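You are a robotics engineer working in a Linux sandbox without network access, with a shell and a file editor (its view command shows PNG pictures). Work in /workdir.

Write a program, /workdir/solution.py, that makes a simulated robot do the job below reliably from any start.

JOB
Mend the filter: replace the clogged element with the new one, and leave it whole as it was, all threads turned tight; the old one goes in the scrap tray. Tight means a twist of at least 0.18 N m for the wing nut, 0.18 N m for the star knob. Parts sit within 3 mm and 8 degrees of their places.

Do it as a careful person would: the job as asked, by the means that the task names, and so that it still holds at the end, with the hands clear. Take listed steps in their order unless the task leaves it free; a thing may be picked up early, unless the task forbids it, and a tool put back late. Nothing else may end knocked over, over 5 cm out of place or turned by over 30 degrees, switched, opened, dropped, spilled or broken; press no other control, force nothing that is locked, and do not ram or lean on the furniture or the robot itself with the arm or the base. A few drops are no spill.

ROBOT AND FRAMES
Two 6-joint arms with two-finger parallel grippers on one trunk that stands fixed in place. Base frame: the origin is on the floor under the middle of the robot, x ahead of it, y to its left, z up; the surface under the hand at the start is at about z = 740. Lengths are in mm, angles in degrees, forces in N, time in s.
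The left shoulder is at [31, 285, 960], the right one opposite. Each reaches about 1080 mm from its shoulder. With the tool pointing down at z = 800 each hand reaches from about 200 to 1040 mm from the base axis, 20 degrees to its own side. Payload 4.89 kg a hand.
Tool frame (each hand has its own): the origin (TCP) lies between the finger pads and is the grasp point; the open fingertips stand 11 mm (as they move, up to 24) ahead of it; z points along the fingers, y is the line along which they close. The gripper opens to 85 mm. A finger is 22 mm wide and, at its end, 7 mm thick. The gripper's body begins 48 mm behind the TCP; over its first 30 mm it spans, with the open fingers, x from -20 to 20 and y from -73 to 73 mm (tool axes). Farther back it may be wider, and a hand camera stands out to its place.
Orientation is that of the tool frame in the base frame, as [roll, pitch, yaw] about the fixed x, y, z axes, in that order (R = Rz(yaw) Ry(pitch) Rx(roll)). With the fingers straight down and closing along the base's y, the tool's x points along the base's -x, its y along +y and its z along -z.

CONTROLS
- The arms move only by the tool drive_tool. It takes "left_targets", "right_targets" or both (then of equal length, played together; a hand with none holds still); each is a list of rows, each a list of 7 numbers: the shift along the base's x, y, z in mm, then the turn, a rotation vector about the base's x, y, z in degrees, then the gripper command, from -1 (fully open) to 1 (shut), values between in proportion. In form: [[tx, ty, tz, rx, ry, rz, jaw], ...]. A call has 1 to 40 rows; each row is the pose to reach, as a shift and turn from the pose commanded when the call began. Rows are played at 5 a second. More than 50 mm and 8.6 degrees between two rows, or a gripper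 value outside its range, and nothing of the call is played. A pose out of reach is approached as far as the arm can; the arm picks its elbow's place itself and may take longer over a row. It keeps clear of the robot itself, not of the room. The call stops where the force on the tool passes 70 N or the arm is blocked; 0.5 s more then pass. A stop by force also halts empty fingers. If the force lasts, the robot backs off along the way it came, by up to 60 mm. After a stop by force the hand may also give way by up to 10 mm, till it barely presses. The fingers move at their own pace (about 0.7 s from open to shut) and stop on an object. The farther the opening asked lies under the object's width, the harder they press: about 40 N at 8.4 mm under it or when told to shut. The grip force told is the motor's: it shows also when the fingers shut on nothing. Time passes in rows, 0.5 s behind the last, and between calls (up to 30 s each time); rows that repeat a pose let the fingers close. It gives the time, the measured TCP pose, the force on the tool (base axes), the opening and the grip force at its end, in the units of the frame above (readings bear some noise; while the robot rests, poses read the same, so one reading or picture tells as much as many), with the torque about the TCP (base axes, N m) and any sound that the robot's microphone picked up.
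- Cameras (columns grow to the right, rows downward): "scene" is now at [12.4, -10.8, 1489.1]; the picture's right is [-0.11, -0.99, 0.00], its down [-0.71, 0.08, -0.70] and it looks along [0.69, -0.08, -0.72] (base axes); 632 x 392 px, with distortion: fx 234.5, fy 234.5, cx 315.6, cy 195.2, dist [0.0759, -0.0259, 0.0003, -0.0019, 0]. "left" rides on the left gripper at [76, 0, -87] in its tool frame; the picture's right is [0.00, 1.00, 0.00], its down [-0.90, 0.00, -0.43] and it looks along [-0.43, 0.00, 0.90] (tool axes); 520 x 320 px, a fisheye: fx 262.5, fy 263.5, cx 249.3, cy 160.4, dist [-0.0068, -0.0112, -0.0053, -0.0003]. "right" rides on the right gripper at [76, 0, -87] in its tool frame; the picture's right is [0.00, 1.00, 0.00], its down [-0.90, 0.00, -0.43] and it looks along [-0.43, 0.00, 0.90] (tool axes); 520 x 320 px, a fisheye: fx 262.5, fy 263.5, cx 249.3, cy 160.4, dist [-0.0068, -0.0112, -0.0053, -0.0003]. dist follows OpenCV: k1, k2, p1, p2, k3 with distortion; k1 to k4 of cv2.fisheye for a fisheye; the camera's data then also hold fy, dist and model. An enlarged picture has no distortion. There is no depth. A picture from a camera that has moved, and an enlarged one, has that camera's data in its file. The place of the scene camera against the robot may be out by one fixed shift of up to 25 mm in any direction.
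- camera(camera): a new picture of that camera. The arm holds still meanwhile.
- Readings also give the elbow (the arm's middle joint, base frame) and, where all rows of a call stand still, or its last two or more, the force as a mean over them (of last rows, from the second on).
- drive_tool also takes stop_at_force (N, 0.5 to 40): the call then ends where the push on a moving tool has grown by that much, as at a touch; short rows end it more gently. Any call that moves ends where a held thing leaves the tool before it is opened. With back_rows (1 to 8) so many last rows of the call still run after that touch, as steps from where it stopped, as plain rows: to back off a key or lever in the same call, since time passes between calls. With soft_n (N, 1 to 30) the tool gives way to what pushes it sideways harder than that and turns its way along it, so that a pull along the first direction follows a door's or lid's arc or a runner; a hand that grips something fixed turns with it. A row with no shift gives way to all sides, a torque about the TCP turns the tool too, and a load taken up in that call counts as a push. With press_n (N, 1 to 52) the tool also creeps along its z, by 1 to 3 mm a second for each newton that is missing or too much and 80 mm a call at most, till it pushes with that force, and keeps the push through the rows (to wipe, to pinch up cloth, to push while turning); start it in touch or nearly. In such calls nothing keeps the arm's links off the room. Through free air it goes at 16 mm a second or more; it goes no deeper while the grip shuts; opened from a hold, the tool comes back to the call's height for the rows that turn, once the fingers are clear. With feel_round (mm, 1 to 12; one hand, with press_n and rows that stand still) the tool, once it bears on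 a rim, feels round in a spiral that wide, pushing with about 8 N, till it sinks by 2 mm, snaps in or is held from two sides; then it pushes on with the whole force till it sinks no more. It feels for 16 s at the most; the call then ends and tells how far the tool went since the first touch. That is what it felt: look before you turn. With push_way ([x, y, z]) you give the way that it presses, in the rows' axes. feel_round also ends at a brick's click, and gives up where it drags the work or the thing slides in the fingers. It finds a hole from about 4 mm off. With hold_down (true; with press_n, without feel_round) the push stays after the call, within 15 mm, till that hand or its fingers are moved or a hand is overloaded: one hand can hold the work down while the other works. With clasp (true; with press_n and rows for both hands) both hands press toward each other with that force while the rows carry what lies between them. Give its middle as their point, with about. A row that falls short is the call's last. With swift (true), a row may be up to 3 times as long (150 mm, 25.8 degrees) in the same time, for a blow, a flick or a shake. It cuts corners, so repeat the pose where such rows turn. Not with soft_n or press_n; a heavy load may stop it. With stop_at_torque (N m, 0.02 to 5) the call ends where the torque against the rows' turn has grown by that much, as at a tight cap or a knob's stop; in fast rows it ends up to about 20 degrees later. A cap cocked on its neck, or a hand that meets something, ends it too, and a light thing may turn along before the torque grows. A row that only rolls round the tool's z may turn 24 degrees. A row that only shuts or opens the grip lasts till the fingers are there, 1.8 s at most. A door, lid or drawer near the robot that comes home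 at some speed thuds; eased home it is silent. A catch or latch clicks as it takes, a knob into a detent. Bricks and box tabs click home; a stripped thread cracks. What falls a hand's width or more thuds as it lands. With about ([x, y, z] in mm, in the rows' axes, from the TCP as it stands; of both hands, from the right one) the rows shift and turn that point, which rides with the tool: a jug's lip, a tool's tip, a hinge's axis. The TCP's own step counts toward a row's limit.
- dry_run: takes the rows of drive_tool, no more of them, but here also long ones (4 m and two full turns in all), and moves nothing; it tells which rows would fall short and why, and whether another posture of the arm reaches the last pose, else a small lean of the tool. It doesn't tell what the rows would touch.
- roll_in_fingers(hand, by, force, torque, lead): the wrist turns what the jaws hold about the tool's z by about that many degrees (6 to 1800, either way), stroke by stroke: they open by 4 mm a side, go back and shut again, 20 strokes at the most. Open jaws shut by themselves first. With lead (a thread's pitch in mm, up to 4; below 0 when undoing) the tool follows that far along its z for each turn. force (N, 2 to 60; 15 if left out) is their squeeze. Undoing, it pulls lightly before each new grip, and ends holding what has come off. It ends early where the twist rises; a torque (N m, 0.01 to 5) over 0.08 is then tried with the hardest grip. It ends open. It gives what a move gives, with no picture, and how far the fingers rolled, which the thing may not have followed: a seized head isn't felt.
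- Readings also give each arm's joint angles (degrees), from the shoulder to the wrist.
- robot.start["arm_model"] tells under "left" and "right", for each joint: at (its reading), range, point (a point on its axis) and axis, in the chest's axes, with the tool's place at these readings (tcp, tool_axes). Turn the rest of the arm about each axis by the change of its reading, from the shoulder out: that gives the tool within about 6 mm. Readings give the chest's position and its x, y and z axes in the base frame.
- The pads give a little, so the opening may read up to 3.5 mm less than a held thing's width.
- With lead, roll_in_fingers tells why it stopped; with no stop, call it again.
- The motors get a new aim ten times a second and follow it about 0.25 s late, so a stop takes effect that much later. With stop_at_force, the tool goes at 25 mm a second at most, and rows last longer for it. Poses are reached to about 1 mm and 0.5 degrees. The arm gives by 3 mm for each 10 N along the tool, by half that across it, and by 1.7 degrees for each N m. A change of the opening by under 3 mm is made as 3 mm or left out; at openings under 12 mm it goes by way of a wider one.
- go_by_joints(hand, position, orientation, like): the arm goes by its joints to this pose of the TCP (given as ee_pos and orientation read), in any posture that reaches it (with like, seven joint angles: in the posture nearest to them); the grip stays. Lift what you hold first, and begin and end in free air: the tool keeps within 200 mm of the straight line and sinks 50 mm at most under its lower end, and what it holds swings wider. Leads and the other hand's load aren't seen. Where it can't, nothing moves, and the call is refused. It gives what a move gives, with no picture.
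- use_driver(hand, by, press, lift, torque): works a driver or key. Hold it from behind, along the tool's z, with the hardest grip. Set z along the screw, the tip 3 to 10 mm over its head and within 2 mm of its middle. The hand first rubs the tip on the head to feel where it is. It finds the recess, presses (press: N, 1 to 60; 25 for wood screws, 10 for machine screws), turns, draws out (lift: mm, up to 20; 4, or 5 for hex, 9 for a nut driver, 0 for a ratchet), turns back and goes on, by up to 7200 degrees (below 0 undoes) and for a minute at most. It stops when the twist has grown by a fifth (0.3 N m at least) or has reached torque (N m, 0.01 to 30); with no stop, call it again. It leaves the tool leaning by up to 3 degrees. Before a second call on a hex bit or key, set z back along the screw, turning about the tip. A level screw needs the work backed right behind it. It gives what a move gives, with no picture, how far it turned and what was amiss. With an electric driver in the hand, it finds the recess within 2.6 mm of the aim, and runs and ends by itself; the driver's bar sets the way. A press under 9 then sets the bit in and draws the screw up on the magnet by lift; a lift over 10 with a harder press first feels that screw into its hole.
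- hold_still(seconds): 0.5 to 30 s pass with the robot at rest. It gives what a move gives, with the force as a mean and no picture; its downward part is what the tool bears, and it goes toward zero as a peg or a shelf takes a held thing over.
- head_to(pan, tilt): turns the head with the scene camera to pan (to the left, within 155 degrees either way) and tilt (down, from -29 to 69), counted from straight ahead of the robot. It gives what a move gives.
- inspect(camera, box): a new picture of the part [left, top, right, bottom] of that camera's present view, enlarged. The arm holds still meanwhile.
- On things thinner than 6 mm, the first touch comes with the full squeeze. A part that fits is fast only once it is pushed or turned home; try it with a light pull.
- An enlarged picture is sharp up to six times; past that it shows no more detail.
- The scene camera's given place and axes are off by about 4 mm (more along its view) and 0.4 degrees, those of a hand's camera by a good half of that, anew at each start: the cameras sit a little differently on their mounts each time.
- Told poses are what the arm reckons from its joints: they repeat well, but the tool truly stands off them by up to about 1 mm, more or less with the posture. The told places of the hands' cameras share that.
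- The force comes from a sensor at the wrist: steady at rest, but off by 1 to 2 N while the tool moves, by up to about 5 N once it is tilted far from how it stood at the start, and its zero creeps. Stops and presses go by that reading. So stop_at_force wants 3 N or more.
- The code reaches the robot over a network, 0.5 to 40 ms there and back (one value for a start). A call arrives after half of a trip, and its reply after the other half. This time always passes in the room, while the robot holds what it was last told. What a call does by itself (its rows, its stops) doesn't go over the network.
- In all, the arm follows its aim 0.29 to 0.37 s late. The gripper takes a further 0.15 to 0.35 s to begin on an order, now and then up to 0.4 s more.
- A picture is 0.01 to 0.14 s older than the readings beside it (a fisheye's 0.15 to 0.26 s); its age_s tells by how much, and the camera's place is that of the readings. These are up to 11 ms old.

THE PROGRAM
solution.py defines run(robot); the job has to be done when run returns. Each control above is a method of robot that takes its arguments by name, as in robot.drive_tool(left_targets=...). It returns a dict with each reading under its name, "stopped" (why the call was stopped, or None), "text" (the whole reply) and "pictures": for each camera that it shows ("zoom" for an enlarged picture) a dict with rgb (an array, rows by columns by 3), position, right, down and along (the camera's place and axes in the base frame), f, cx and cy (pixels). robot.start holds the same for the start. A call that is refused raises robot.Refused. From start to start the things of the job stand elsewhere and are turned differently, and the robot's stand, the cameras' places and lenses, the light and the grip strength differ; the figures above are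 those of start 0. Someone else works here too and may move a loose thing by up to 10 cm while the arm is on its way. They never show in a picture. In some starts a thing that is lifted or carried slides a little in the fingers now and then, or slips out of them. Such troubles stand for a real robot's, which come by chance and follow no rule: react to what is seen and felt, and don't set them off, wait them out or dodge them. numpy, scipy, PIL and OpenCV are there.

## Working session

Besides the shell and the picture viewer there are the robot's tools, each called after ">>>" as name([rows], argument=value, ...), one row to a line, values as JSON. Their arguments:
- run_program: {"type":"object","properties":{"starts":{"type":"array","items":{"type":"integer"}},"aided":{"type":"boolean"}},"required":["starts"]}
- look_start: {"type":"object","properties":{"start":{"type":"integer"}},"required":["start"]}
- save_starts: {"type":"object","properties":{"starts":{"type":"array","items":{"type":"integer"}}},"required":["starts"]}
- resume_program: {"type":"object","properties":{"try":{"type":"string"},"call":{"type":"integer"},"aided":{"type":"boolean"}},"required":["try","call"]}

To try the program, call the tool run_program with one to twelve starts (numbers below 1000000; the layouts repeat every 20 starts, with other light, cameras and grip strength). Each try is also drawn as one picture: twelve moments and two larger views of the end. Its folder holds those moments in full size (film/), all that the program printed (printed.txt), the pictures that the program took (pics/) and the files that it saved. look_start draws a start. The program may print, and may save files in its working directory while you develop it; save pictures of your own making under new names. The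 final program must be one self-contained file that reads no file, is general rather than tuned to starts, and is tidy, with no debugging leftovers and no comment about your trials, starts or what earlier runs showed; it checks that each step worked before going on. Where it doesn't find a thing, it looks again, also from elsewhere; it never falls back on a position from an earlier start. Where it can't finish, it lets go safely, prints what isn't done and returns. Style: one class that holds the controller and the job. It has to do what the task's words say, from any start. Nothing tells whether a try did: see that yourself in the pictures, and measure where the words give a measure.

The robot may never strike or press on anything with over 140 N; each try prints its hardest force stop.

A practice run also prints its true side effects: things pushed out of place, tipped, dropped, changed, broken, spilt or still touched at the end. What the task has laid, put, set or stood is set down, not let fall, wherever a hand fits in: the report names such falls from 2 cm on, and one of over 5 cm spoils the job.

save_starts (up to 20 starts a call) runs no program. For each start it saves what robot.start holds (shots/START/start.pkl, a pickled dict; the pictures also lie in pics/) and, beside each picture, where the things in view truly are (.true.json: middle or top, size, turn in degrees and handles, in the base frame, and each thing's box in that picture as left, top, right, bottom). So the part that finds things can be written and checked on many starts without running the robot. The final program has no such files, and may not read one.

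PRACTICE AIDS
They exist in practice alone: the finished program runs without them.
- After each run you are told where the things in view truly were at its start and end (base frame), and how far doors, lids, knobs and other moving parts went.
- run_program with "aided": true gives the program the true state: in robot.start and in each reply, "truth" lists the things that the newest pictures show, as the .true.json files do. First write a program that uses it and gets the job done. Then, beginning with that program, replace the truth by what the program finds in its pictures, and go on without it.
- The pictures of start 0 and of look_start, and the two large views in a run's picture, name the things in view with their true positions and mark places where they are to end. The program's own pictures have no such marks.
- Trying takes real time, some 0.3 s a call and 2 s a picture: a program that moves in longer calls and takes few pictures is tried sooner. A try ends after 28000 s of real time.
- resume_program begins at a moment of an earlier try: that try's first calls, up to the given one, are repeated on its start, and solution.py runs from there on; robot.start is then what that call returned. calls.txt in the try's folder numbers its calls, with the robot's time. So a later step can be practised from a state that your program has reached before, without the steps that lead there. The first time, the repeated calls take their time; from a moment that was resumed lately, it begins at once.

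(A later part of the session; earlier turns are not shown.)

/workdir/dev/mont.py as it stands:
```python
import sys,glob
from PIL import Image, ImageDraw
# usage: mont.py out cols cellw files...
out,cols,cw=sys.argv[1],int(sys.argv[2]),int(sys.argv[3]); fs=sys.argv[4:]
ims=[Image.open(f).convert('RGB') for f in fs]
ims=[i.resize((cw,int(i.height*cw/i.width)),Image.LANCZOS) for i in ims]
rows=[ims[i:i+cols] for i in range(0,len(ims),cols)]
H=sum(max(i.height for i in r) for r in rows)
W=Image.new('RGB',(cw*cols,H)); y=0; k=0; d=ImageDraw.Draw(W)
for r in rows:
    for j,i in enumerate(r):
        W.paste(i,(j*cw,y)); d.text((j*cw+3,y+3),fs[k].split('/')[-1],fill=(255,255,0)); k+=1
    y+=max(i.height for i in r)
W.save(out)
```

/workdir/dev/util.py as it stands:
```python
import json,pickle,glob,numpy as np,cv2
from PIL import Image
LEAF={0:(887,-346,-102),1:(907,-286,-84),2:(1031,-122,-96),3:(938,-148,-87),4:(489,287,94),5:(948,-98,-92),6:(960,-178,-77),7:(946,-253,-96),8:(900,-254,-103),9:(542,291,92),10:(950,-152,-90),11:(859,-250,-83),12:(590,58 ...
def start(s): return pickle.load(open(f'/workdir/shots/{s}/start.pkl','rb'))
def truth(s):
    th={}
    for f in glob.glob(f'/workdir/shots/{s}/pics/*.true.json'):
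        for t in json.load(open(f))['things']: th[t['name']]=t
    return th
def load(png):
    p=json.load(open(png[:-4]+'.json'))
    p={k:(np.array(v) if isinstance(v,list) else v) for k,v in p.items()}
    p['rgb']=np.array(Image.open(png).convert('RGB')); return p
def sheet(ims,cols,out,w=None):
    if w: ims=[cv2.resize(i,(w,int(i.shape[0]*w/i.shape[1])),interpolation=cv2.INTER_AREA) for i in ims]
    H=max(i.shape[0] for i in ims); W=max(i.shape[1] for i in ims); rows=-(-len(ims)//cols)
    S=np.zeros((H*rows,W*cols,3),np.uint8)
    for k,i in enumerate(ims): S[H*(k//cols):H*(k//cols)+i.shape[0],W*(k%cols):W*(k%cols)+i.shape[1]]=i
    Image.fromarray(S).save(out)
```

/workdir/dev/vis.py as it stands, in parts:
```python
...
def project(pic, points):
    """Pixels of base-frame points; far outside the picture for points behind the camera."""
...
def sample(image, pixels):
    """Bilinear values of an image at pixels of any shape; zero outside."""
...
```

View /workdir/start0/pics/000_scene.png

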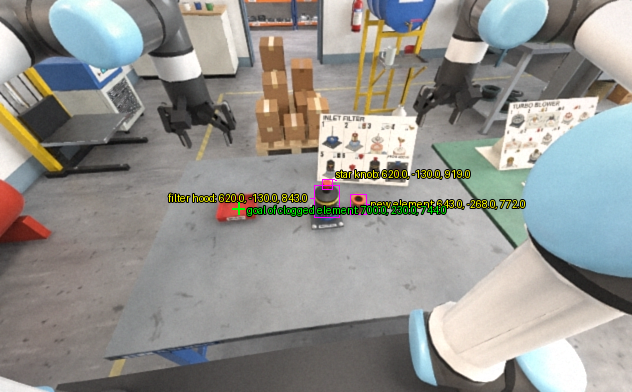

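```bash
cd /workdir && ls runs/005_start0/pics runs/007_start0/pics runs/010_start0/pics runs/011_start0/pics runs/009_start2/pics pics; cat summ.py; python3 summ.py
```

```text
pics:
all_scene0.png
all_scene1.png
m.png
m2.png

runs/005_start0/pics:
026_scene.json
026_scene.png
027_zoom.json
027_zoom.png
036_right.json
036_right.png
037_zoom.json
037_zoom.png
040_right.json
040_right.png
041_zoom.json
041_zoom.png
044_right.json
044_right.png
045_scene.json
045_scene.png
046_zoom.json
046_zoom.png
049_scene.json
049_scene.png
050_zoom.json
050_zoom.png
057_right.json
057_right.png
058_zoom.json
058_zoom.png
059_scene.json
059_scene.png
060_zoom.json
060_zoom.png

runs/007_start0/pics:
000_left.json
000_left.png
000_right.json
000_right.png
000_scene.json
000_scene.png
022_zoom.json
022_zoom.png
036_zoom.json
036_zoom.png
044_zoom.json
044_zoom.png
048_zoom.json
048_zoom.png
050_zoom.json
050_zoom.png
072_zoom.json
072_zoom.png
074_zoom.json
074_zoom.png
081_zoom.json
081_zoom.png
084_zoom.json
084_zoom.png
087_zoom.json
087_zoom.png
090_zoom.json
090_zoom.png
096_zoom.json
096_zoom.png
100_zoom.json
100_zoom.png

runs/009_start2/pics:
000_left.json
000_left.png
000_right.json
000_right.png
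000_scene.json
000_scene.png
003_right.json
003_right.png
023_right.json
023_right.png

runs/010_start0/pics:
103_zoom.json
103_zoom.png
105_zoom.json
105_zoom.png
106_scene.json
106_scene.png
107_zoom.json
107_zoom.png
112_zoom.json
112_zoom.png
120_zoom.json
120_zoom.png
123_zoom.json
123_zoom.png
128_zoom.json
128_zoom.png
142_zoom.json
142_zoom.png
148_zoom.json
148_zoom.png
156_zoom.json
156_zoom.png
177_zoom.json
177_zoom.png
181_zoom.json
181_zoom.png
189_zoom.json
189_zoom.png
205_zoom.json
205_zoom.png

runs/011_start0/pics:
207_zoom.json
207_zoom.png
256_zoom.json
256_zoom.png
284_zoom.json
284_zoom.png
293_right.json
293_right.png
350_right.json
350_right.png
import json,pickle,glob,numpy as np
from PIL import Image
for s in range(20):
    st=pickle.load(open(f'shots/{s}/start.pkl','rb'))
    th={}
    for f in glob.glob(f'shots/{s}/pics/*.true.json'):
        for t in json.load(open(f))['things']: th[t['name']]=t
    print(s,st['left_ee_pos'],st['right_ee_pos'],st['left_orientation'],st['right_orientation'],st.get('head pan, tilt'))
    for n,t in th.items(): print('   ',n,{k:v for k,v in t.items() if k not in('name','box')})
st=pickle.load(open('shots/0/start.pkl','rb'))
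for k,v in st.items():
    if k!='pictures': print(k,':',v)
print({k:{a:(b if a!='rgb' else b.shape) for a,b in v.items()} for k,v in st['pictures'].items()})
for part in range(2):
  W=Image.new('RGB',(632*3,392*4))
  for i,s in enumerate(range(part*10,part*10+10)):
    st=pickle.load(open(f'shots/{s}/start.pkl','rb'))
    W.paste(Image.fromarray(st['pictures']['scene']['rgb']),(632*(i%3),392*(i//3)))
  W.save(f'pics/all_scene{part}.png')
0 [530.9, 179.9, 1178.4] [569.5, -416.6, 1173.0] [180.0, 0.0, -180.0] [180.0, 0.0, -180.0] [-6.3, 45.8]
    new element {'centre': [643.0, -268.0, 772.0], 'size': [58.0, 58.0, 64.0], 'yaw': 146.0, 'tilt': 0, 'foot_top_z': [740.0, 804.0]}
    filter hood {'centre': [620.0, -130.0, 843.0], 'size': [90.0, 90.0, 126.0], 'yaw': -90.0, 'tilt': 0, 'foot_top_z': [780.0, 906.0], 'handles': [[620.0, -130.0, 898.0]]}
    star knob {'centre': [620.0, -130.0, 919.0], 'size': [36.0, 33.0, 26.0], 'yaw': -90.0, 'tilt': 0, 'foot_top_z': [906.0, 932.0]}
    scrap {'top': [700.0, 230.0, 744.0], 'size': [142.0, 112.0], 'yaw': -90.0}
1 [530.8, 180.8, 1161.2] [493.4, -266.0, 1199.0] [-180.0, 0.0, -180.0] [179.9, 0.1, 180.0] [-3.9, 47.0]
    new element {'centre': [634.0, -236.0, 772.0], 'size': [58.0, 58.0, 64.0], 'yaw': -144.0, 'tilt': 0, 'foot_top_z': [740.0, 804.0]}
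    filter hood {'centre': [620.0, -80.0, 843.0], 'size': [90.0, 90.0, 126.0], 'yaw': -90.0, 'tilt': 0, 'foot_top_z': [780.0, 906.0], 'handles': [[620.0, -80.0, 898.0]]}
    star knob {'centre': [620.0, -80.0, 919.0], 'size': [36.0, 33.0, 26.0], 'yaw': -90.0, 'tilt': 0, 'foot_top_z': [906.0, 932.0]}
    scrap {'top': [700.0, 280.0, 744.0], 'size': [142.0, 112.0], 'yaw': -90.0}
2 [479.2, 290.1, 1114.9] [462.7, -104.3, 1203.5] [180.0, -0.1, -179.8] [179.9, 0.1, 180.0] [4.4, 42.0]
    new element {'centre': [763.0, -249.0, 772.0], 'size': [58.0, 58.0, 64.0], 'yaw': -66.0, 'tilt': 0, 'foot_top_z': [740.0, 804.0]}
    filter hood {'centre': [720.0, 70.0, 843.0], 'size': [90.0, 90.0, 126.0], 'yaw': -90.0, 'tilt': 0, 'foot_top_z': [780.0, 906.0], 'handles': [[720.0, 70.0, 898.0]]}
    star knob {'centre': [720.0, 70.0, 919.0], 'size': [36.0, 33.0, 26.0], 'yaw': -90.0, 'tilt': 0, 'foot_top_z': [906.0, 932.0]}
    scrap {'top': [800.0, 430.0, 744.0], 'size': [142.0, 112.0], 'yaw': -90.0}
3 [495.7, 260.3, 1197.3] [499.7, -254.4, 1198.6] [179.9, -0.2, 179.9] [-180.0, 0.0, -180.0] [9.2, 47.8]
    new element {'centre': [665.0, -200.0, 772.0], 'size': [58.0, 58.0, 64.0], 'yaw': 91.0, 'tilt': 0, 'foot_top_z': [740.0, 804.0]}
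    filter hood {'centre': [620.0, -30.0, 843.0], 'size': [90.0, 90.0, 126.0], 'yaw': -90.0, 'tilt': 0, 'foot_top_z': [780.0, 906.0], 'handles': [[620.0, -30.0, 898.0]]}
    star knob {'centre': [620.0, -30.0, 919.0], 'size': [36.0, 33.0, 26.0], 'yaw': -90.0, 'tilt': 0, 'foot_top_z': [906.0, 932.0]}
    scrap {'top': [700.0, 330.0, 744.0], 'size': [142.0, 112.0], 'yaw': -90.0}
4 [575.5, 298.2, 1185.8] [526.3, -193.9, 1140.0] [180.0, 0.0, -180.0] [-180.0, 0.0, -180.0] [-4.9, 44.4]
    new element {'centre': [671.0, 304.0, 772.0], 'size': [58.0, 58.0, 64.0], 'yaw': -136.0, 'tilt': 0, 'foot_top_z': [740.0, 804.0]}
    filter hood {'centre': [780.0, 30.0, 843.0], 'size': [90.0, 90.0, 126.0], 'yaw': 90.0, 'tilt': 0, 'foot_top_z': [780.0, 906.0], 'handles': [[780.0, 30.0, 898.0]]}
    star knob {'centre': [780.0, 30.0, 919.0], 'size': [36.0, 33.0, 26.0], 'yaw': 90.0, 'tilt': 0, 'foot_top_z': [906.0, 932.0]}
    scrap {'top': [700.0, -330.0, 744.0], 'size': [142.0, 112.0], 'yaw': 90.0}
    leaflet {'centre': [489.0, 287.0, 873.0], 'size': [420.0, 193.0, 265.0], 'yaw': 94.0, 'tilt': 0, 'foot_top_z': [740.0, 1005.0]}
    scrap tray {'centre': [700.0, -330.0, 755.0], 'size': [150.0, 120.0, 30.0], 'yaw': 90.0, 'tilt': 0, 'foot_top_z': [740.0, 770.0]}
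5 [508.6, 236.0, 1180.4] [559.1, -224.3, 1159.4] [-179.9, -0.1, -179.9] [180.0, 0.0, -180.0] [-1.3, 44.7]
    new element {'centre': [627.0, -263.0, 772.0], 'size': [58.0, 58.0, 64.0], 'yaw': -169.0, 'tilt': 0, 'foot_top_z': [740.0, 804.0]}
    filter hood {'centre': [670.0, 20.0, 843.0], 'size': [90.0, 90.0, 126.0], 'yaw': -90.0, 'tilt': 0, 'foot_top_z': [780.0, 906.0], 'handles': [[670.0, 20.0, 898.0]]}
    star knob {'centre': [670.0, 20.0, 919.0], 'size': [36.0, 33.0, 26.0], 'yaw': -90.0, 'tilt': 0, 'foot_top_z': [906.0, 932.0]}
    scrap {'top': [750.0, 380.0, 744.0], 'size': [142.0, 112.0], 'yaw': -90.0}
6 [631.5, 342.6, 1119.6] [534.4, -168.8, 1165.4] [180.0, 0.0, 180.0] [-180.0, 0.0, 180.0] [24.4, 33.4]
    new element {'centre': [727.0, -138.0, 772.0], 'size': [58.0, 58.0, 64.0], 'yaw': -59.0, 'tilt': 0, 'foot_top_z': [740.0, 804.0]}
    filter hood {'centre': [670.0, 20.0, 843.0], 'size': [90.0, 90.0, 126.0], 'yaw': -90.0, 'tilt': 0, 'foot_top_z': [780.0, 906.0], 'handles': [[670.0, 20.0, 898.0]]}
    star knob {'centre': [670.0, 20.0, 919.0], 'size': [36.0, 33.0, 26.0], 'yaw': -90.0, 'tilt': 0, 'foot_top_z': [906.0, 932.0]}
    scrap {'top': [750.0, 380.0, 744.0], 'size': [142.0, 112.0], 'yaw': -90.0}
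    scrap tray {'centre': [750.0, 380.0, 755.0], 'size': [150.0, 120.0, 30.0], 'yaw': -90.0, 'tilt': 0, 'foot_top_z': [740.0, 770.0]}
7 [549.9, 105.2, 1117.8] [449.6, -334.6, 1214.6] [180.0, 0.0, -180.0] [180.0, 0.0, -180.0] [-3.3, 46.0]
    new element {'centre': [609.0, -360.0, 772.0], 'size': [58.0, 58.0, 64.0], 'yaw': -112.0, 'tilt': 0, 'foot_top_z': [740.0, 804.0]}
    filter hood {'centre': [670.0, -130.0, 843.0], 'size': [90.0, 90.0, 126.0], 'yaw': -90.0, 'tilt': 0, 'foot_top_z': [780.0, 906.0], 'handles': [[670.0, -130.0, 898.0]]}
    star knob {'centre': [670.0, -130.0, 919.0], 'size': [36.0, 33.0, 26.0], 'yaw': -90.0, 'tilt': 0, 'foot_top_z': [906.0, 932.0]}
    scrap {'top': [750.0, 230.0, 744.0], 'size': [142.0, 112.0], 'yaw': -90.0}
    scrap tray {'centre': [750.0, 230.0, 755.0], 'size': [150.0, 120.0, 30.0], 'yaw': -90.0, 'tilt': 0, 'foot_top_z': [740.0, 770.0]}
8 [546.7, 123.3, 1149.9] [476.7, -295.2, 1202.3] [180.0, 0.0, -180.0] [-180.0, 0.0, -180.0] [-11.2, 46.3]
    new element {'centre': [585.0, -451.0, 772.0], 'size': [58.0, 58.0, 64.0], 'yaw': 20.0, 'tilt': 0, 'foot_top_z': [740.0, 804.0]}
    filter hood {'centre': [620.0, -130.0, 843.0], 'size': [90.0, 90.0, 126.0], 'yaw': -90.0, 'tilt': 0, 'foot_top_z': [780.0, 906.0], 'handles': [[620.0, -130.0, 898.0]]}
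    star knob {'centre': [620.0, -130.0, 919.0], 'size': [36.0, 33.0, 26.0], 'yaw': -90.0, 'tilt': 0, 'foot_top_z': [906.0, 932.0]}
    scrap {'top': [700.0, 230.0, 744.0], 'size': [142.0, 112.0], 'yaw': -90.0}
    scrap tray {'centre': [700.0, 230.0, 755.0], 'size': [150.0, 120.0, 30.0], 'yaw': -90.0, 'tilt': 0, 'foot_top_z': [740.0, 770.0]}
9 [497.8, 257.9, 1108.3] [528.9, -185.0, 1141.4] [-180.0, 0.0, 179.9] [-180.0, 0.0, 180.0] [-4.9, 41.7]
    new element {'centre': [818.0, 309.0, 772.0], 'size': [58.0, 58.0, 64.0], 'yaw': 63.0, 'tilt': 0, 'foot_top_z': [740.0, 804.0]}
    filter hood {'centre': [780.0, 30.0, 843.0], 'size': [90.0, 90.0, 126.0], 'yaw': 90.0, 'tilt': 0, 'foot_top_z': [780.0, 906.0], 'handles': [[780.0, 30.0, 898.0]]}
    star knob {'centre': [780.0, 30.0, 919.0], 'size': [36.0, 33.0, 26.0], 'yaw': 90.0, 'tilt': 0, 'foot_top_z': [906.0, 932.0]}
    scrap {'top': [700.0, -330.0, 744.0], 'size': [142.0, 112.0], 'yaw': 90.0}
    leaflet {'centre': [542.0, 291.0, 873.0], 'size': [420.0, 193.0, 265.0], 'yaw': 92.0, 'tilt': 0, 'foot_top_z': [740.0, 1005.0]}
10 [491.4, 269.9, 1154.3] [508.6, -235.5, 1194.6] [-180.0, 0.1, 180.0] [-179.9, -0.1, -180.0] [-3.6, 48.0]
    new element {'centre': [678.0, -368.0, 772.0], 'size': [58.0, 58.0, 64.0], 'yaw': -105.0, 'tilt': 0, 'foot_top_z': [740.0, 804.0]}
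    filter hood {'centre': [620.0, 20.0, 843.0], 'size': [90.0, 90.0, 126.0], 'yaw': -90.0, 'tilt': 0, 'foot_top_z': [780.0, 906.0], 'handles': [[620.0, 20.0, 898.0]]}
    star knob {'centre': [620.0, 20.0, 919.0], 'size': [36.0, 33.0, 26.0], 'yaw': -90.0, 'tilt': 0, 'foot_top_z': [906.0, 932.0]}
    scrap {'top': [700.0, 380.0, 744.0], 'size': [142.0, 112.0], 'yaw': -90.0}
11 [634.1, 373.4, 1139.2] [523.9, -198.9, 1121.1] [180.0, 0.0, 180.0] [179.9, 0.0, 180.0] [1.4, 47.5]
    new element {'centre': [549.0, -233.0, 772.0], 'size': [58.0, 58.0, 64.0], 'yaw': -99.0, 'tilt': 0, 'foot_top_z': [740.0, 804.0]}
    filter hood {'centre': [620.0, 20.0, 843.0], 'size': [90.0, 90.0, 126.0], 'yaw': -90.0, 'tilt': 0, 'foot_top_z': [780.0, 906.0], 'handles': [[620.0, 20.0, 898.0]]}
    star knob {'centre': [620.0, 20.0, 919.0], 'size': [36.0, 33.0, 26.0], 'yaw': -90.0, 'tilt': 0, 'foot_top_z': [906.0, 932.0]}
    scrap {'top': [700.0, 380.0, 744.0], 'size': [142.0, 112.0], 'yaw': -90.0}
    scrap tray {'centre': [700.0, 380.0, 755.0], 'size': [150.0, 120.0, 30.0], 'yaw': -90.0, 'tilt': 0, 'foot_top_z': [740.0, 770.0]}
    leaflet {'centre': [859.0, -250.0, 873.0], 'size': [420.0, 193.0, 265.0], 'yaw': -83.0, 'tilt': 0, 'foot_top_z': [740.0, 1005.0]}
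12 [494.8, 262.3, 1199.0] [530.9, -178.9, 1131.1] [-180.0, 0.0, 180.0] [180.0, 0.0, 180.0] [2.2, 41.5]
    new element {'centre': [673.0, 204.0, 772.0], 'size': [58.0, 58.0, 64.0], 'yaw': -8.0, 'tilt': 0, 'foot_top_z': [740.0, 804.0]}
    filter hood {'centre': [830.0, 180.0, 843.0], 'size': [90.0, 90.0, 126.0], 'yaw': 90.0, 'tilt': 0, 'foot_top_z': [780.0, 906.0], 'handles': [[830.0, 180.0, 898.0]]}
    star knob {'centre': [830.0, 180.0, 919.0], 'size': [36.0, 33.0, 26.0], 'yaw': 90.0, 'tilt': 0, 'foot_top_z': [906.0, 932.0]}
    scrap {'top': [750.0, -180.0, 744.0], 'size': [142.0, 112.0], 'yaw': 90.0}
    scrap tray {'centre': [750.0, -180.0, 755.0], 'size': [150.0, 120.0, 30.0], 'yaw': 90.0, 'tilt': 0, 'foot_top_z': [740.0, 770.0]}
13 [571.2, 359.4, 1179.9] [545.2, -130.2, 1112.7] [-180.0, 0.0, -180.0] [-180.0, 0.0, 180.0] [13.1, 43.8]
    new element {'centre': [821.0, -87.0, 772.0], 'size': [58.0, 58.0, 64.0], 'yaw': 157.0, 'tilt': 0, 'foot_top_z': [740.0, 804.0]}
    filter hood {'centre': [720.0, 20.0, 843.0], 'size': [90.0, 90.0, 126.0], 'yaw': -90.0, 'tilt': 0, 'foot_top_z': [780.0, 906.0], 'handles': [[720.0, 20.0, 898.0]]}
    star knob {'centre': [720.0, 20.0, 919.0], 'size': [36.0, 33.0, 26.0], 'yaw': -90.0, 'tilt': 0, 'foot_top_z': [906.0, 932.0]}
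    scrap {'top': [800.0, 380.0, 744.0], 'size': [142.0, 112.0], 'yaw': -90.0}
14 [504.4, 244.7, 1197.7] [516.4, -220.2, 1216.2] [180.0, 0.0, 180.0] [-179.9, 0.0, 180.0] [2.4, 41.8]
    new element {'centre': [792.0, 276.0, 772.0], 'size': [58.0, 58.0, 64.0], 'yaw': -162.0, 'tilt': 0, 'foot_top_z': [740.0, 804.0]}
    filter hood {'centre': [830.0, 80.0, 843.0], 'size': [90.0, 90.0, 126.0], 'yaw': 90.0, 'tilt': 0, 'foot_top_z': [780.0, 906.0], 'handles': [[830.0, 80.0, 898.0]]}
    star knob {'centre': [830.0, 80.0, 919.0], 'size': [36.0, 33.0, 26.0], 'yaw': 90.0, 'tilt': 0, 'foot_top_z': [906.0, 932.0]}
    scrap {'top': [750.0, -280.0, 744.0], 'size': [142.0, 112.0], 'yaw': 90.0}
    leaflet {'centre': [523.0, 209.0, 873.0], 'size': [420.0, 193.0, 265.0], 'yaw': 85.0, 'tilt': 0, 'foot_top_z': [740.0, 1005.0]}
15 [467.2, 81.1, 1148.7] [614.4, -444.7, 1161.0] [-180.0, 0.0, 180.0] [180.0, 0.0, 180.0] [1.6, 46.5]
    new element {'centre': [640.0, -257.0, 772.0], 'size': [58.0, 58.0, 64.0], 'yaw': 60.0, 'tilt': 0, 'foot_top_z': [740.0, 804.0]}
    filter hood {'centre': [620.0, -130.0, 843.0], 'size': [90.0, 90.0, 126.0], 'yaw': -90.0, 'tilt': 0, 'foot_top_z': [780.0, 906.0], 'handles': [[620.0, -130.0, 898.0]]}
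    star knob {'centre': [620.0, -130.0, 919.0], 'size': [36.0, 33.0, 26.0], 'yaw': -90.0, 'tilt': 0, 'foot_top_z': [906.0, 932.0]}
    scrap {'top': [700.0, 230.0, 744.0], 'size': [142.0, 112.0], 'yaw': -90.0}
    leaflet {'centre': [815.0, -346.0, 873.0], 'size': [420.0, 193.0, 265.0], 'yaw': -92.0, 'tilt': 0, 'foot_top_z': [740.0, 1005.0]}
16 [528.7, 186.2, 1129.8] [457.9, -126.6, 1199.4] [-180.0, 0.0, -180.0] [-180.0, 0.2, 180.0] [2.1, 46.2]
    new element {'centre': [749.0, -325.0, 772.0], 'size': [58.0, 58.0, 64.0], 'yaw': -105.0, 'tilt': 0, 'foot_top_z': [740.0, 804.0]}
    filter hood {'centre': [620.0, 20.0, 843.0], 'size': [90.0, 90.0, 126.0], 'yaw': -90.0, 'tilt': 0, 'foot_top_z': [780.0, 906.0], 'handles': [[620.0, 20.0, 898.0]]}
    star knob {'centre': [620.0, 20.0, 919.0], 'size': [36.0, 33.0, 26.0], 'yaw': -90.0, 'tilt': 0, 'foot_top_z': [906.0, 932.0]}
    scrap {'top': [700.0, 380.0, 744.0], 'size': [142.0, 112.0], 'yaw': -90.0}
17 [525.7, 194.6, 1197.4] [470.1, -305.5, 1216.3] [-180.0, 0.0, 180.0] [179.9, 0.0, -180.0] [-1.7, 42.0]
    new element {'centre': [729.0, -375.0, 772.0], 'size': [58.0, 58.0, 64.0], 'yaw': -63.0, 'tilt': 0, 'foot_top_z': [740.0, 804.0]}
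    filter hood {'centre': [720.0, -80.0, 843.0], 'size': [90.0, 90.0, 126.0], 'yaw': -90.0, 'tilt': 0, 'foot_top_z': [780.0, 906.0], 'handles': [[720.0, -80.0, 898.0]]}
    star knob {'centre': [720.0, -80.0, 919.0], 'size': [36.0, 33.0, 26.0], 'yaw': -90.0, 'tilt': 0, 'foot_top_z': [906.0, 932.0]}
    scrap {'top': [800.0, 280.0, 744.0], 'size': [142.0, 112.0], 'yaw': -90.0}
18 [582.2, 251.6, 1145.6] [567.1, -261.0, 1161.0] [180.0, 0.0, 180.0] [-180.0, 0.0, 179.9] [-16.0, 28.3]
    new element {'centre': [835.0, 291.0, 772.0], 'size': [58.0, 58.0, 64.0], 'yaw': 57.0, 'tilt': 0, 'foot_top_z': [740.0, 804.0]}
    filter hood {'centre': [830.0, 80.0, 843.0], 'size': [90.0, 90.0, 126.0], 'yaw': 90.0, 'tilt': 0, 'foot_top_z': [780.0, 906.0], 'handles': [[830.0, 80.0, 898.0]]}
    star knob {'centre': [830.0, 80.0, 919.0], 'size': [36.0, 33.0, 26.0], 'yaw': 90.0, 'tilt': 0, 'foot_top_z': [906.0, 932.0]}
    scrap {'top': [750.0, -280.0, 744.0], 'size': [142.0, 112.0], 'yaw': 90.0}
    leaflet {'centre': [567.0, 328.0, 873.0], 'size': [420.0, 193.0, 265.0], 'yaw': 80.0, 'tilt': 0, 'foot_top_z': [740.0, 1005.0]}
19 [519.8, 209.4, 1158.9] [455.6, -132.8, 1212.8] [180.0, 0.1, 180.0] [-180.0, 0.0, -180.0] [-3.5, 44.9]
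    new element {'centre': [654.0, -371.0, 772.0], 'size': [58.0, 58.0, 64.0], 'yaw': 24.0, 'tilt': 0, 'foot_top_z': [740.0, 804.0]}
    filter hood {'centre': [670.0, 20.0, 843.0], 'size': [90.0, 90.0, 126.0], 'yaw': -90.0, 'tilt': 0, 'foot_top_z': [780.0, 906.0], 'handles': [[670.0, 20.0, 898.0]]}
    star knob {'centre': [670.0, 20.0, 919.0], 'size': [36.0, 33.0, 26.0], 'yaw': -90.0, 'tilt': 0, 'foot_top_z': [906.0, 932.0]}
    scrap {'top': [750.0, 380.0, 744.0], 'size': [142.0, 112.0], 'yaw': -90.0}
stopped : None
text : time_s: 0.0
left_ee_pos: [530.9, 179.9, 1178.4]
left_orientation: [180.0, 0.0, -180.0]
left_force: [0.0, 0.2, 0.2]
left_wrist_torque: [-0.03, 0.01, 0.0]
left_width: 85.2
left_grasp_force: 0.1
left_joint angles: [12.3, 2.8, 0.0, 81.9, 84.7, 90.0, 12.3]
left_elbow: [79.1, 409.1, 1383.8]
right_ee_pos: [569.5, -416.6, 1173.0]
right_orientation: [180.0, 0.0, -180.0]
right_force: [-0.1, -0.2, -0.2]
right_wrist_torque: [0.02, 0.0, 0.0]
right_width: 85.2
right_grasp_force: 0.0
right_joint angles: [-14.9, 0.1, 0.0, 85.5, 85.6, 90.0, -14.9]
right_elbow: [63.0, -412.9, 1385.1]
chest position: [0.0, 0.1, 959.8]
chest axes: [[1.0, 0.0, 0.0], [0.0, 1.0, 0.0], [0.0, 0.0, 1.0]]
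head pan, tilt: [-6.3, 45.8]
time_s : 0.0
left_ee_pos : [530.9, 179.9, 1178.4]
left_orientation : [180.0, 0.0, -180.0]
left_force : [0.0, 0.2, 0.2]
left_wrist_torque : [-0.03, 0.01, 0.0]
left_width : 85.2
left_grasp_force : 0.1
left_joint angles : [12.3, 2.8, 0.0, 81.9, 84.7, 90.0, 12.3]
left_elbow : [79.1, 409.1, 1383.8]
right_ee_pos : [569.5, -416.6, 1173.0]
right_orientation : [180.0, 0.0, -180.0]
right_force : [-0.1, -0.2, -0.2]
right_wrist_torque : [0.02, 0.0, 0.0]
right_width : 85.2
right_grasp_force : 0.0
right_joint angles : [-14.9, 0.1, 0.0, 85.5, 85.6, 90.0, -14.9]
right_elbow : [63.0, -412.9, 1385.1]
chest position : [0.0, 0.1, 959.8]
chest axes : [[1.0, 0.0, 0.0], [0.0, 1.0, 0.0], [0.0, 0.0, 1.0]]
head pan, tilt : [-6.3, 45.8]
arm_model : {'left': {'at': [12.33, 2.84, 0.01, 81.89, 84.7, 90.0, 12.33], 'range': [[-170.0, 170.0], [-95.0, 112.0], [0.0, 0.0], [2.0, 164.0], [-66.0, 273.0], [-170.0, 170.0], [-175.0, 175.0]], 'point': [[60.0, 420.0, 0.0], [30.5, 285.2, 0.0], [30.5, 285.2, 0.0], [79.1, 408.7, 424.5], [460.4, 325.3, 460.5], [433.3, 201.3, 460.5], [530.9, 179.9, 360.5]], 'axis': [[0.0, 0.0, -1.0], [0.2135, 0.9769, 0.0], [0.0, 0.0, 0.0], [0.2135, 0.9769, 0.0], [-0.2135, -0.9769, 0.0], [0.9769, -0.2135, -0.0005], [0.0005, 0.0, 1.0]], 'slides': [False, False, False, False, False, False, False], 'tcp': [530.9, 179.9, 218.4], 'tool_axes': [[-1.0, -0.0001, 0.0005], [-0.0001, 1.0, 0.0], [-0.0005, 0.0, -1.0]]}, 'right': {'at': [-14.88, 0.11, 0.0, 85.5, 85.59, 89.97, -14.91], 'range': [[-170.0, 170.0], [-95.0, 112.0], [0.0, 0.0], [2.0, 164.0], [-66.0, 273.0], [-170.0, 170.0], [-175.0, 175.0]], 'point': [[60.0, -420.0, 0.0], [95.4, -286.6, 0.0], [95.4, -286.6, 0.0], [62.6, -413.5, 425.0], [440.4, -513.8, 455.0], [473.0, -391.1, 455.0], [569.6, -416.7, 354.9]], 'axis':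 [[0.0, 0.0, 1.0], [0.2568, 0.9665, 0.0], [0.0, 0.0, 0.0], [0.2568, 0.9665, 0.0], [-0.2568, -0.9665, 0.0], [-0.9665, 0.2568, 0.0004], [-0.0003, 0.0005, -1.0]], 'slides': [False, False, False, False, False, False, False], 'tcp': [569.5, -416.6, 212.9], 'tool_axes': [[-1.0, -0.0006, 0.0003], [-0.0006, 1.0, 0.0005], [-0.0003, 0.0005, -1.0]]}}
{'scene': {'position': array([  12.4,  -10.8, 1489.1]), 'right': array([-0.1089, -0.9941,  0.    ]), 'down': array([-0.7123,  0.0781, -0.6975]), 'along': array([ 0.6933, -0.076 , -0.7166]), 'f': 234.5, 'cx': 315.6, 'cy': 195.2, 'fy': 234.5, 'dist': array([ 0.0759, -0.0259,  0.0003, -0.0019,  0.    ]), 'model': 'radial', 'age_s': 0.086, 'rgb': (392, 632, 3)}, 'right': {'position': array([ 495. , -415.4, 1259.3]), 'right': array([-1.6e-03,  1.0e+00,  5.0e-04]), 'down': array([0.9032, 0.0013, 0.4292]), 'along': array([ 0.4292,  0.0011, -0.9032]), 'f': 262.5, 'cx': 249.3, 'cy': 160.4, 'fy': 263.5, 'dist': array([-0.0068, -0.0112, -0.0053, -0.0003]), 'model': 'fisheye', 'age_s': 0.217, 'rgb': (320, 520, 3)}, 'left': {'position': array([ 455.4,  179.8, 1265.1]), 'right': array([-1.3e-03,  1.0e+00, -3.0e-04]), 'down': array([0.9034, 0.0013, 0.429 ]), 'along': array([ 4.290e-01,  4.000e-04, -9.034e-01]), 'f': 262.5, 'cx': 249.3, 'cy': 160.4, 'fy': 263.5, 'dist': array([-0.0068, -0.0112, -0.0053, -0.0003]), 'model': 'fisheye', 'age_s': 0.229, 'rgb': (320, 520, 3)}}
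```

```bash
cd /workdir && python3 dev/mont.py pics/m.png 5 380 runs/007_start0/pics/*_zoom.png runs/005_start0/pics/03[7]_zoom.png runs/005_start0/pics/041_zoom.png && python3 dev/mont.py pics/m2.png 5 380 runs/010_start0/pics/*_zoom.png runs/011_start0/pics/*zoom.png runs/011_start0/pics/293_right.png runs/005_start0/pics/036_right.png
```

```text
(no output)
```

View /workdir/pics/m.png

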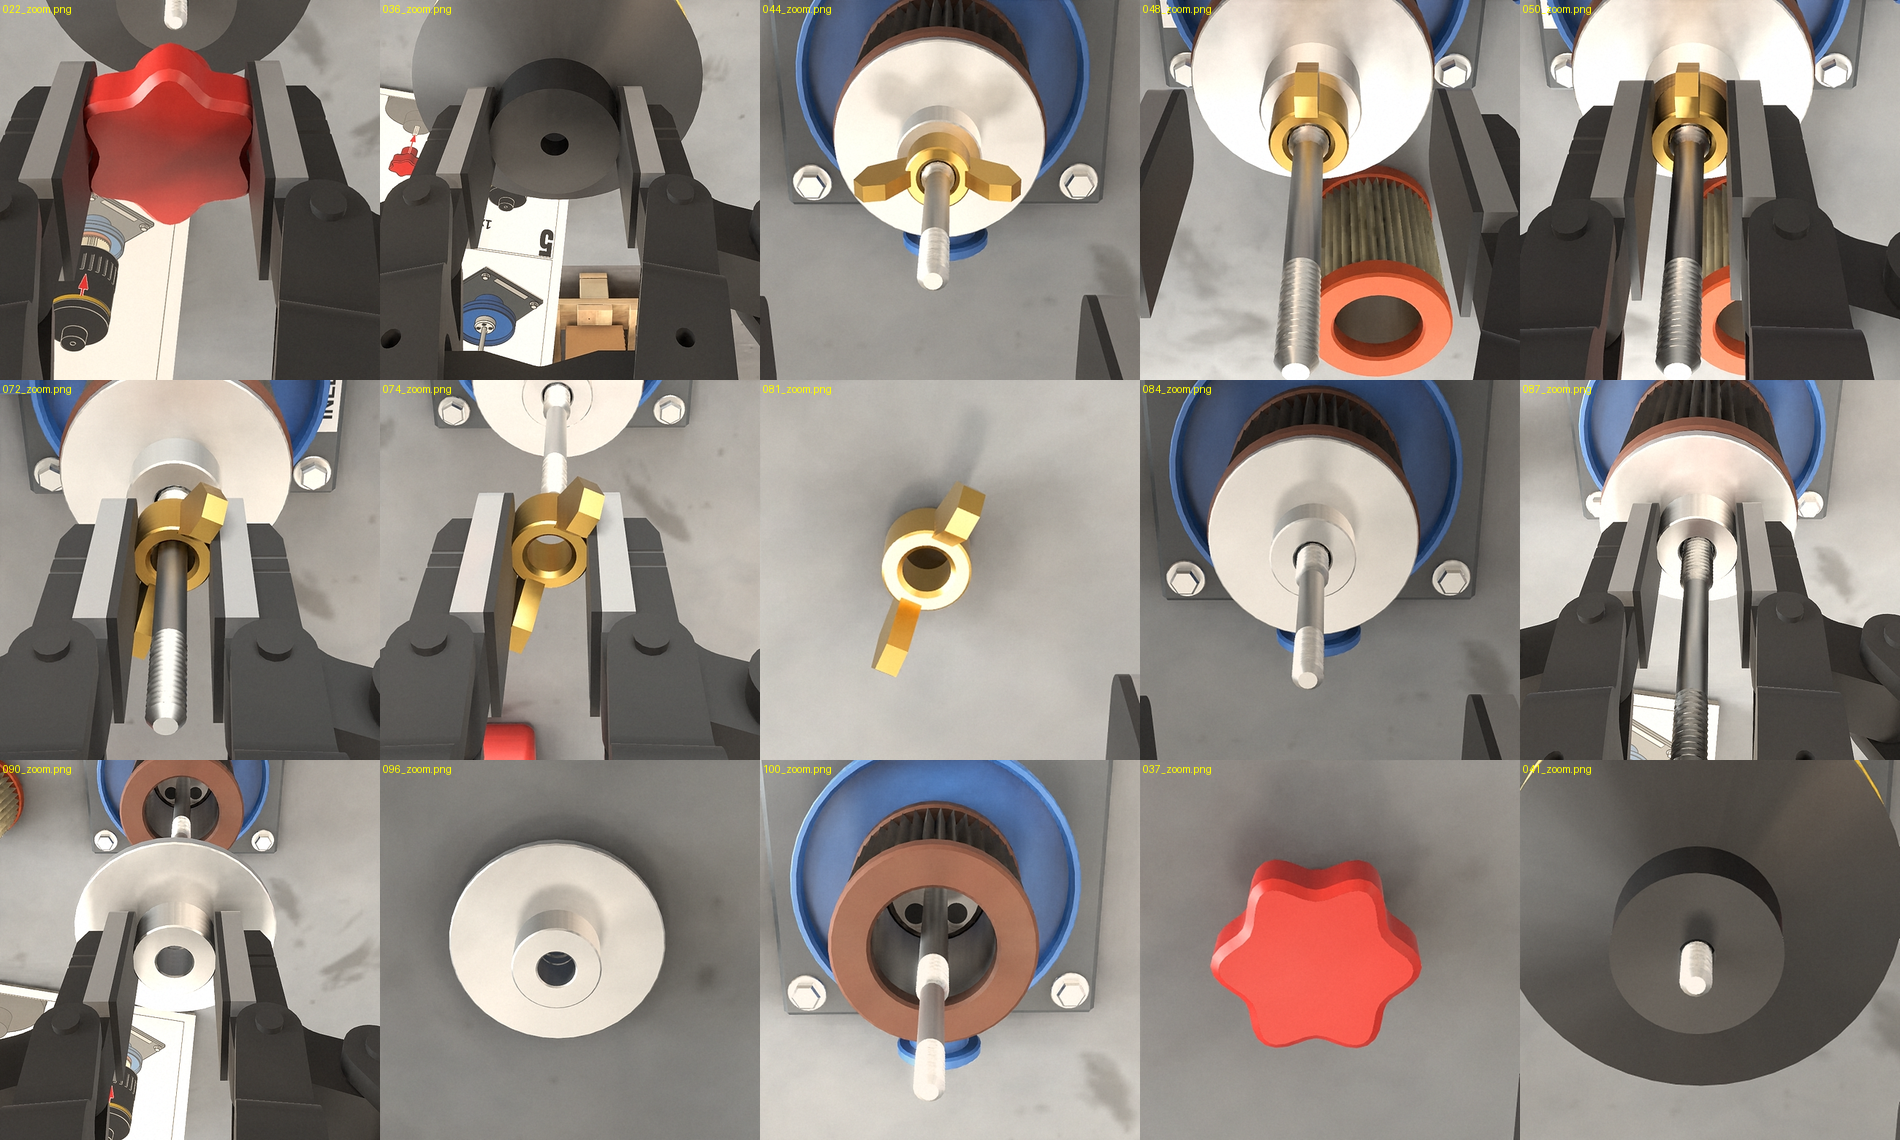

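View /workdir/pics/m2.png

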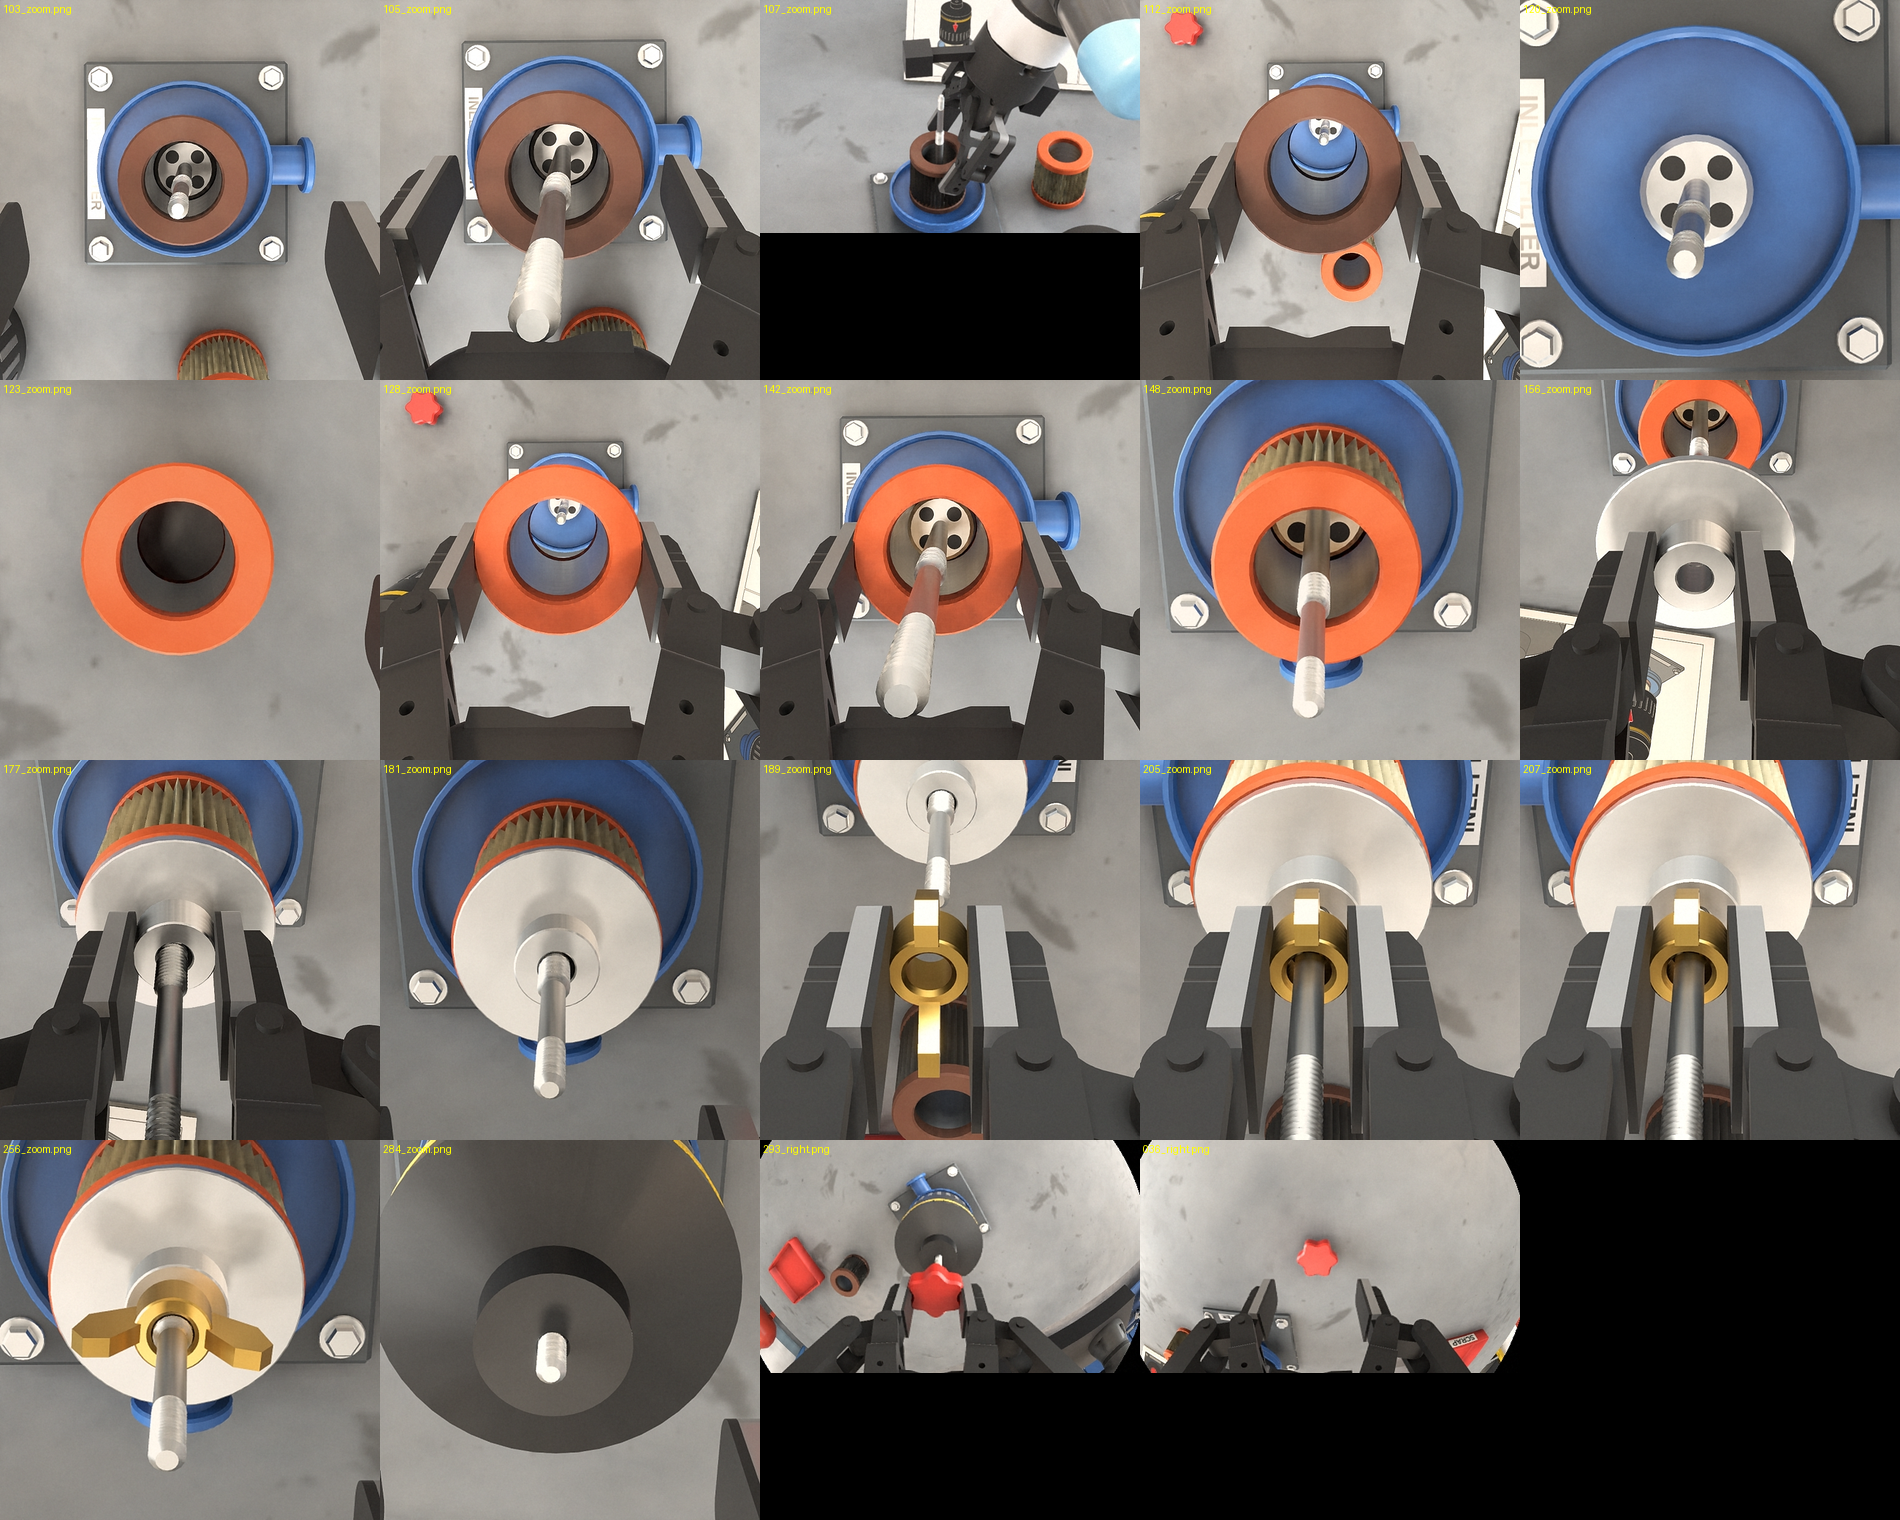

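```bash
cd /workdir && cat > dev/ortho.py <<'EOF'
import sys; sys.path.insert(0,'/workdir/dev')
from util import *; from vis import *
def ortho(pic,c,half,n=640):
    o=np.linspace(-half,half,n); P=np.stack(np.meshgrid(o,-o,[0.]),-1)[:,:,0]+c
    im=sample(pic['rgb'],project(pic,P)).copy()
    for v in np.arange(-int(half//5)*5,half,5):
        k=int(round((v+half)/(2*half)*(n-1))); col=(0,255,0) if v==0 else (0,140,255)
        im[k,::4]=col; im[::4,k]=col
    return im
EOF
grep -n "TRUE" runs/005_start0/printed.txt | head -20; grep -n -i "true" runs/007_start0/printed.txt | cut -c1-120 | awk 'NR%3==0' | head -40; cat runs/005_start0/pics/037_zoom.json
```

```text
30:    TRUE wing nut [([620.0, -130.0, 880.0], 65.0, 0)]
37:    TRUE retaining plate [([619.0, -130.0, 945.0], -90.0, 0)]
{"position": [395.0, -29.0, 916.3], "right": [-0.0017, 1.0, 0.0018], "down": [0.9032, 0.0008, 0.4292], "along": [0.4292, 0.0023, -0.9032], "f": 1330.0, "cx": 272.3, "cy": 256.4, "age_s": 0.196}
```

View /workdir/runs/010_start0/pics/107_zoom.png

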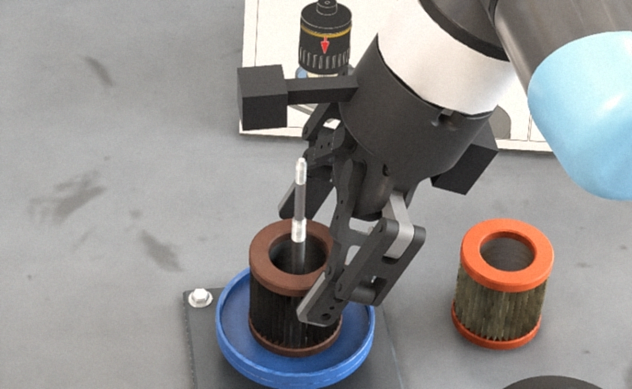

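```bash
cd /workdir && ls dev && cat > dev/t1.py <<'EOF'
import sys; sys.path.insert(0,'/workdir/dev')
from ortho import *
R='/workdir/runs/'
L=lambda f:load(R+f+'_zoom.png')
ims=[ortho(L('005_start0/pics/037'),[471,-30,766],25),
ortho(L('005_start0/pics/041'),[620,-130,906],25),
ortho(L('007_start0/pics/044'),[620,-130,880],25),
ortho(L('007_start0/pics/084'),[620,-130,860],35),
ortho(L('007_start0/pics/100'),[620,-130,844],35),
ortho(L('011_start0/pics/256'),[620,-130,880],25),
]
sheet(ims,3,'/workdir/pics/m.png')
EOF
python3 dev/t1.py
```

```text
b2.py
b3.py
base.py
e1.py
mont.py
ortho.py
t_leaf.py
util.py
vis.py
```

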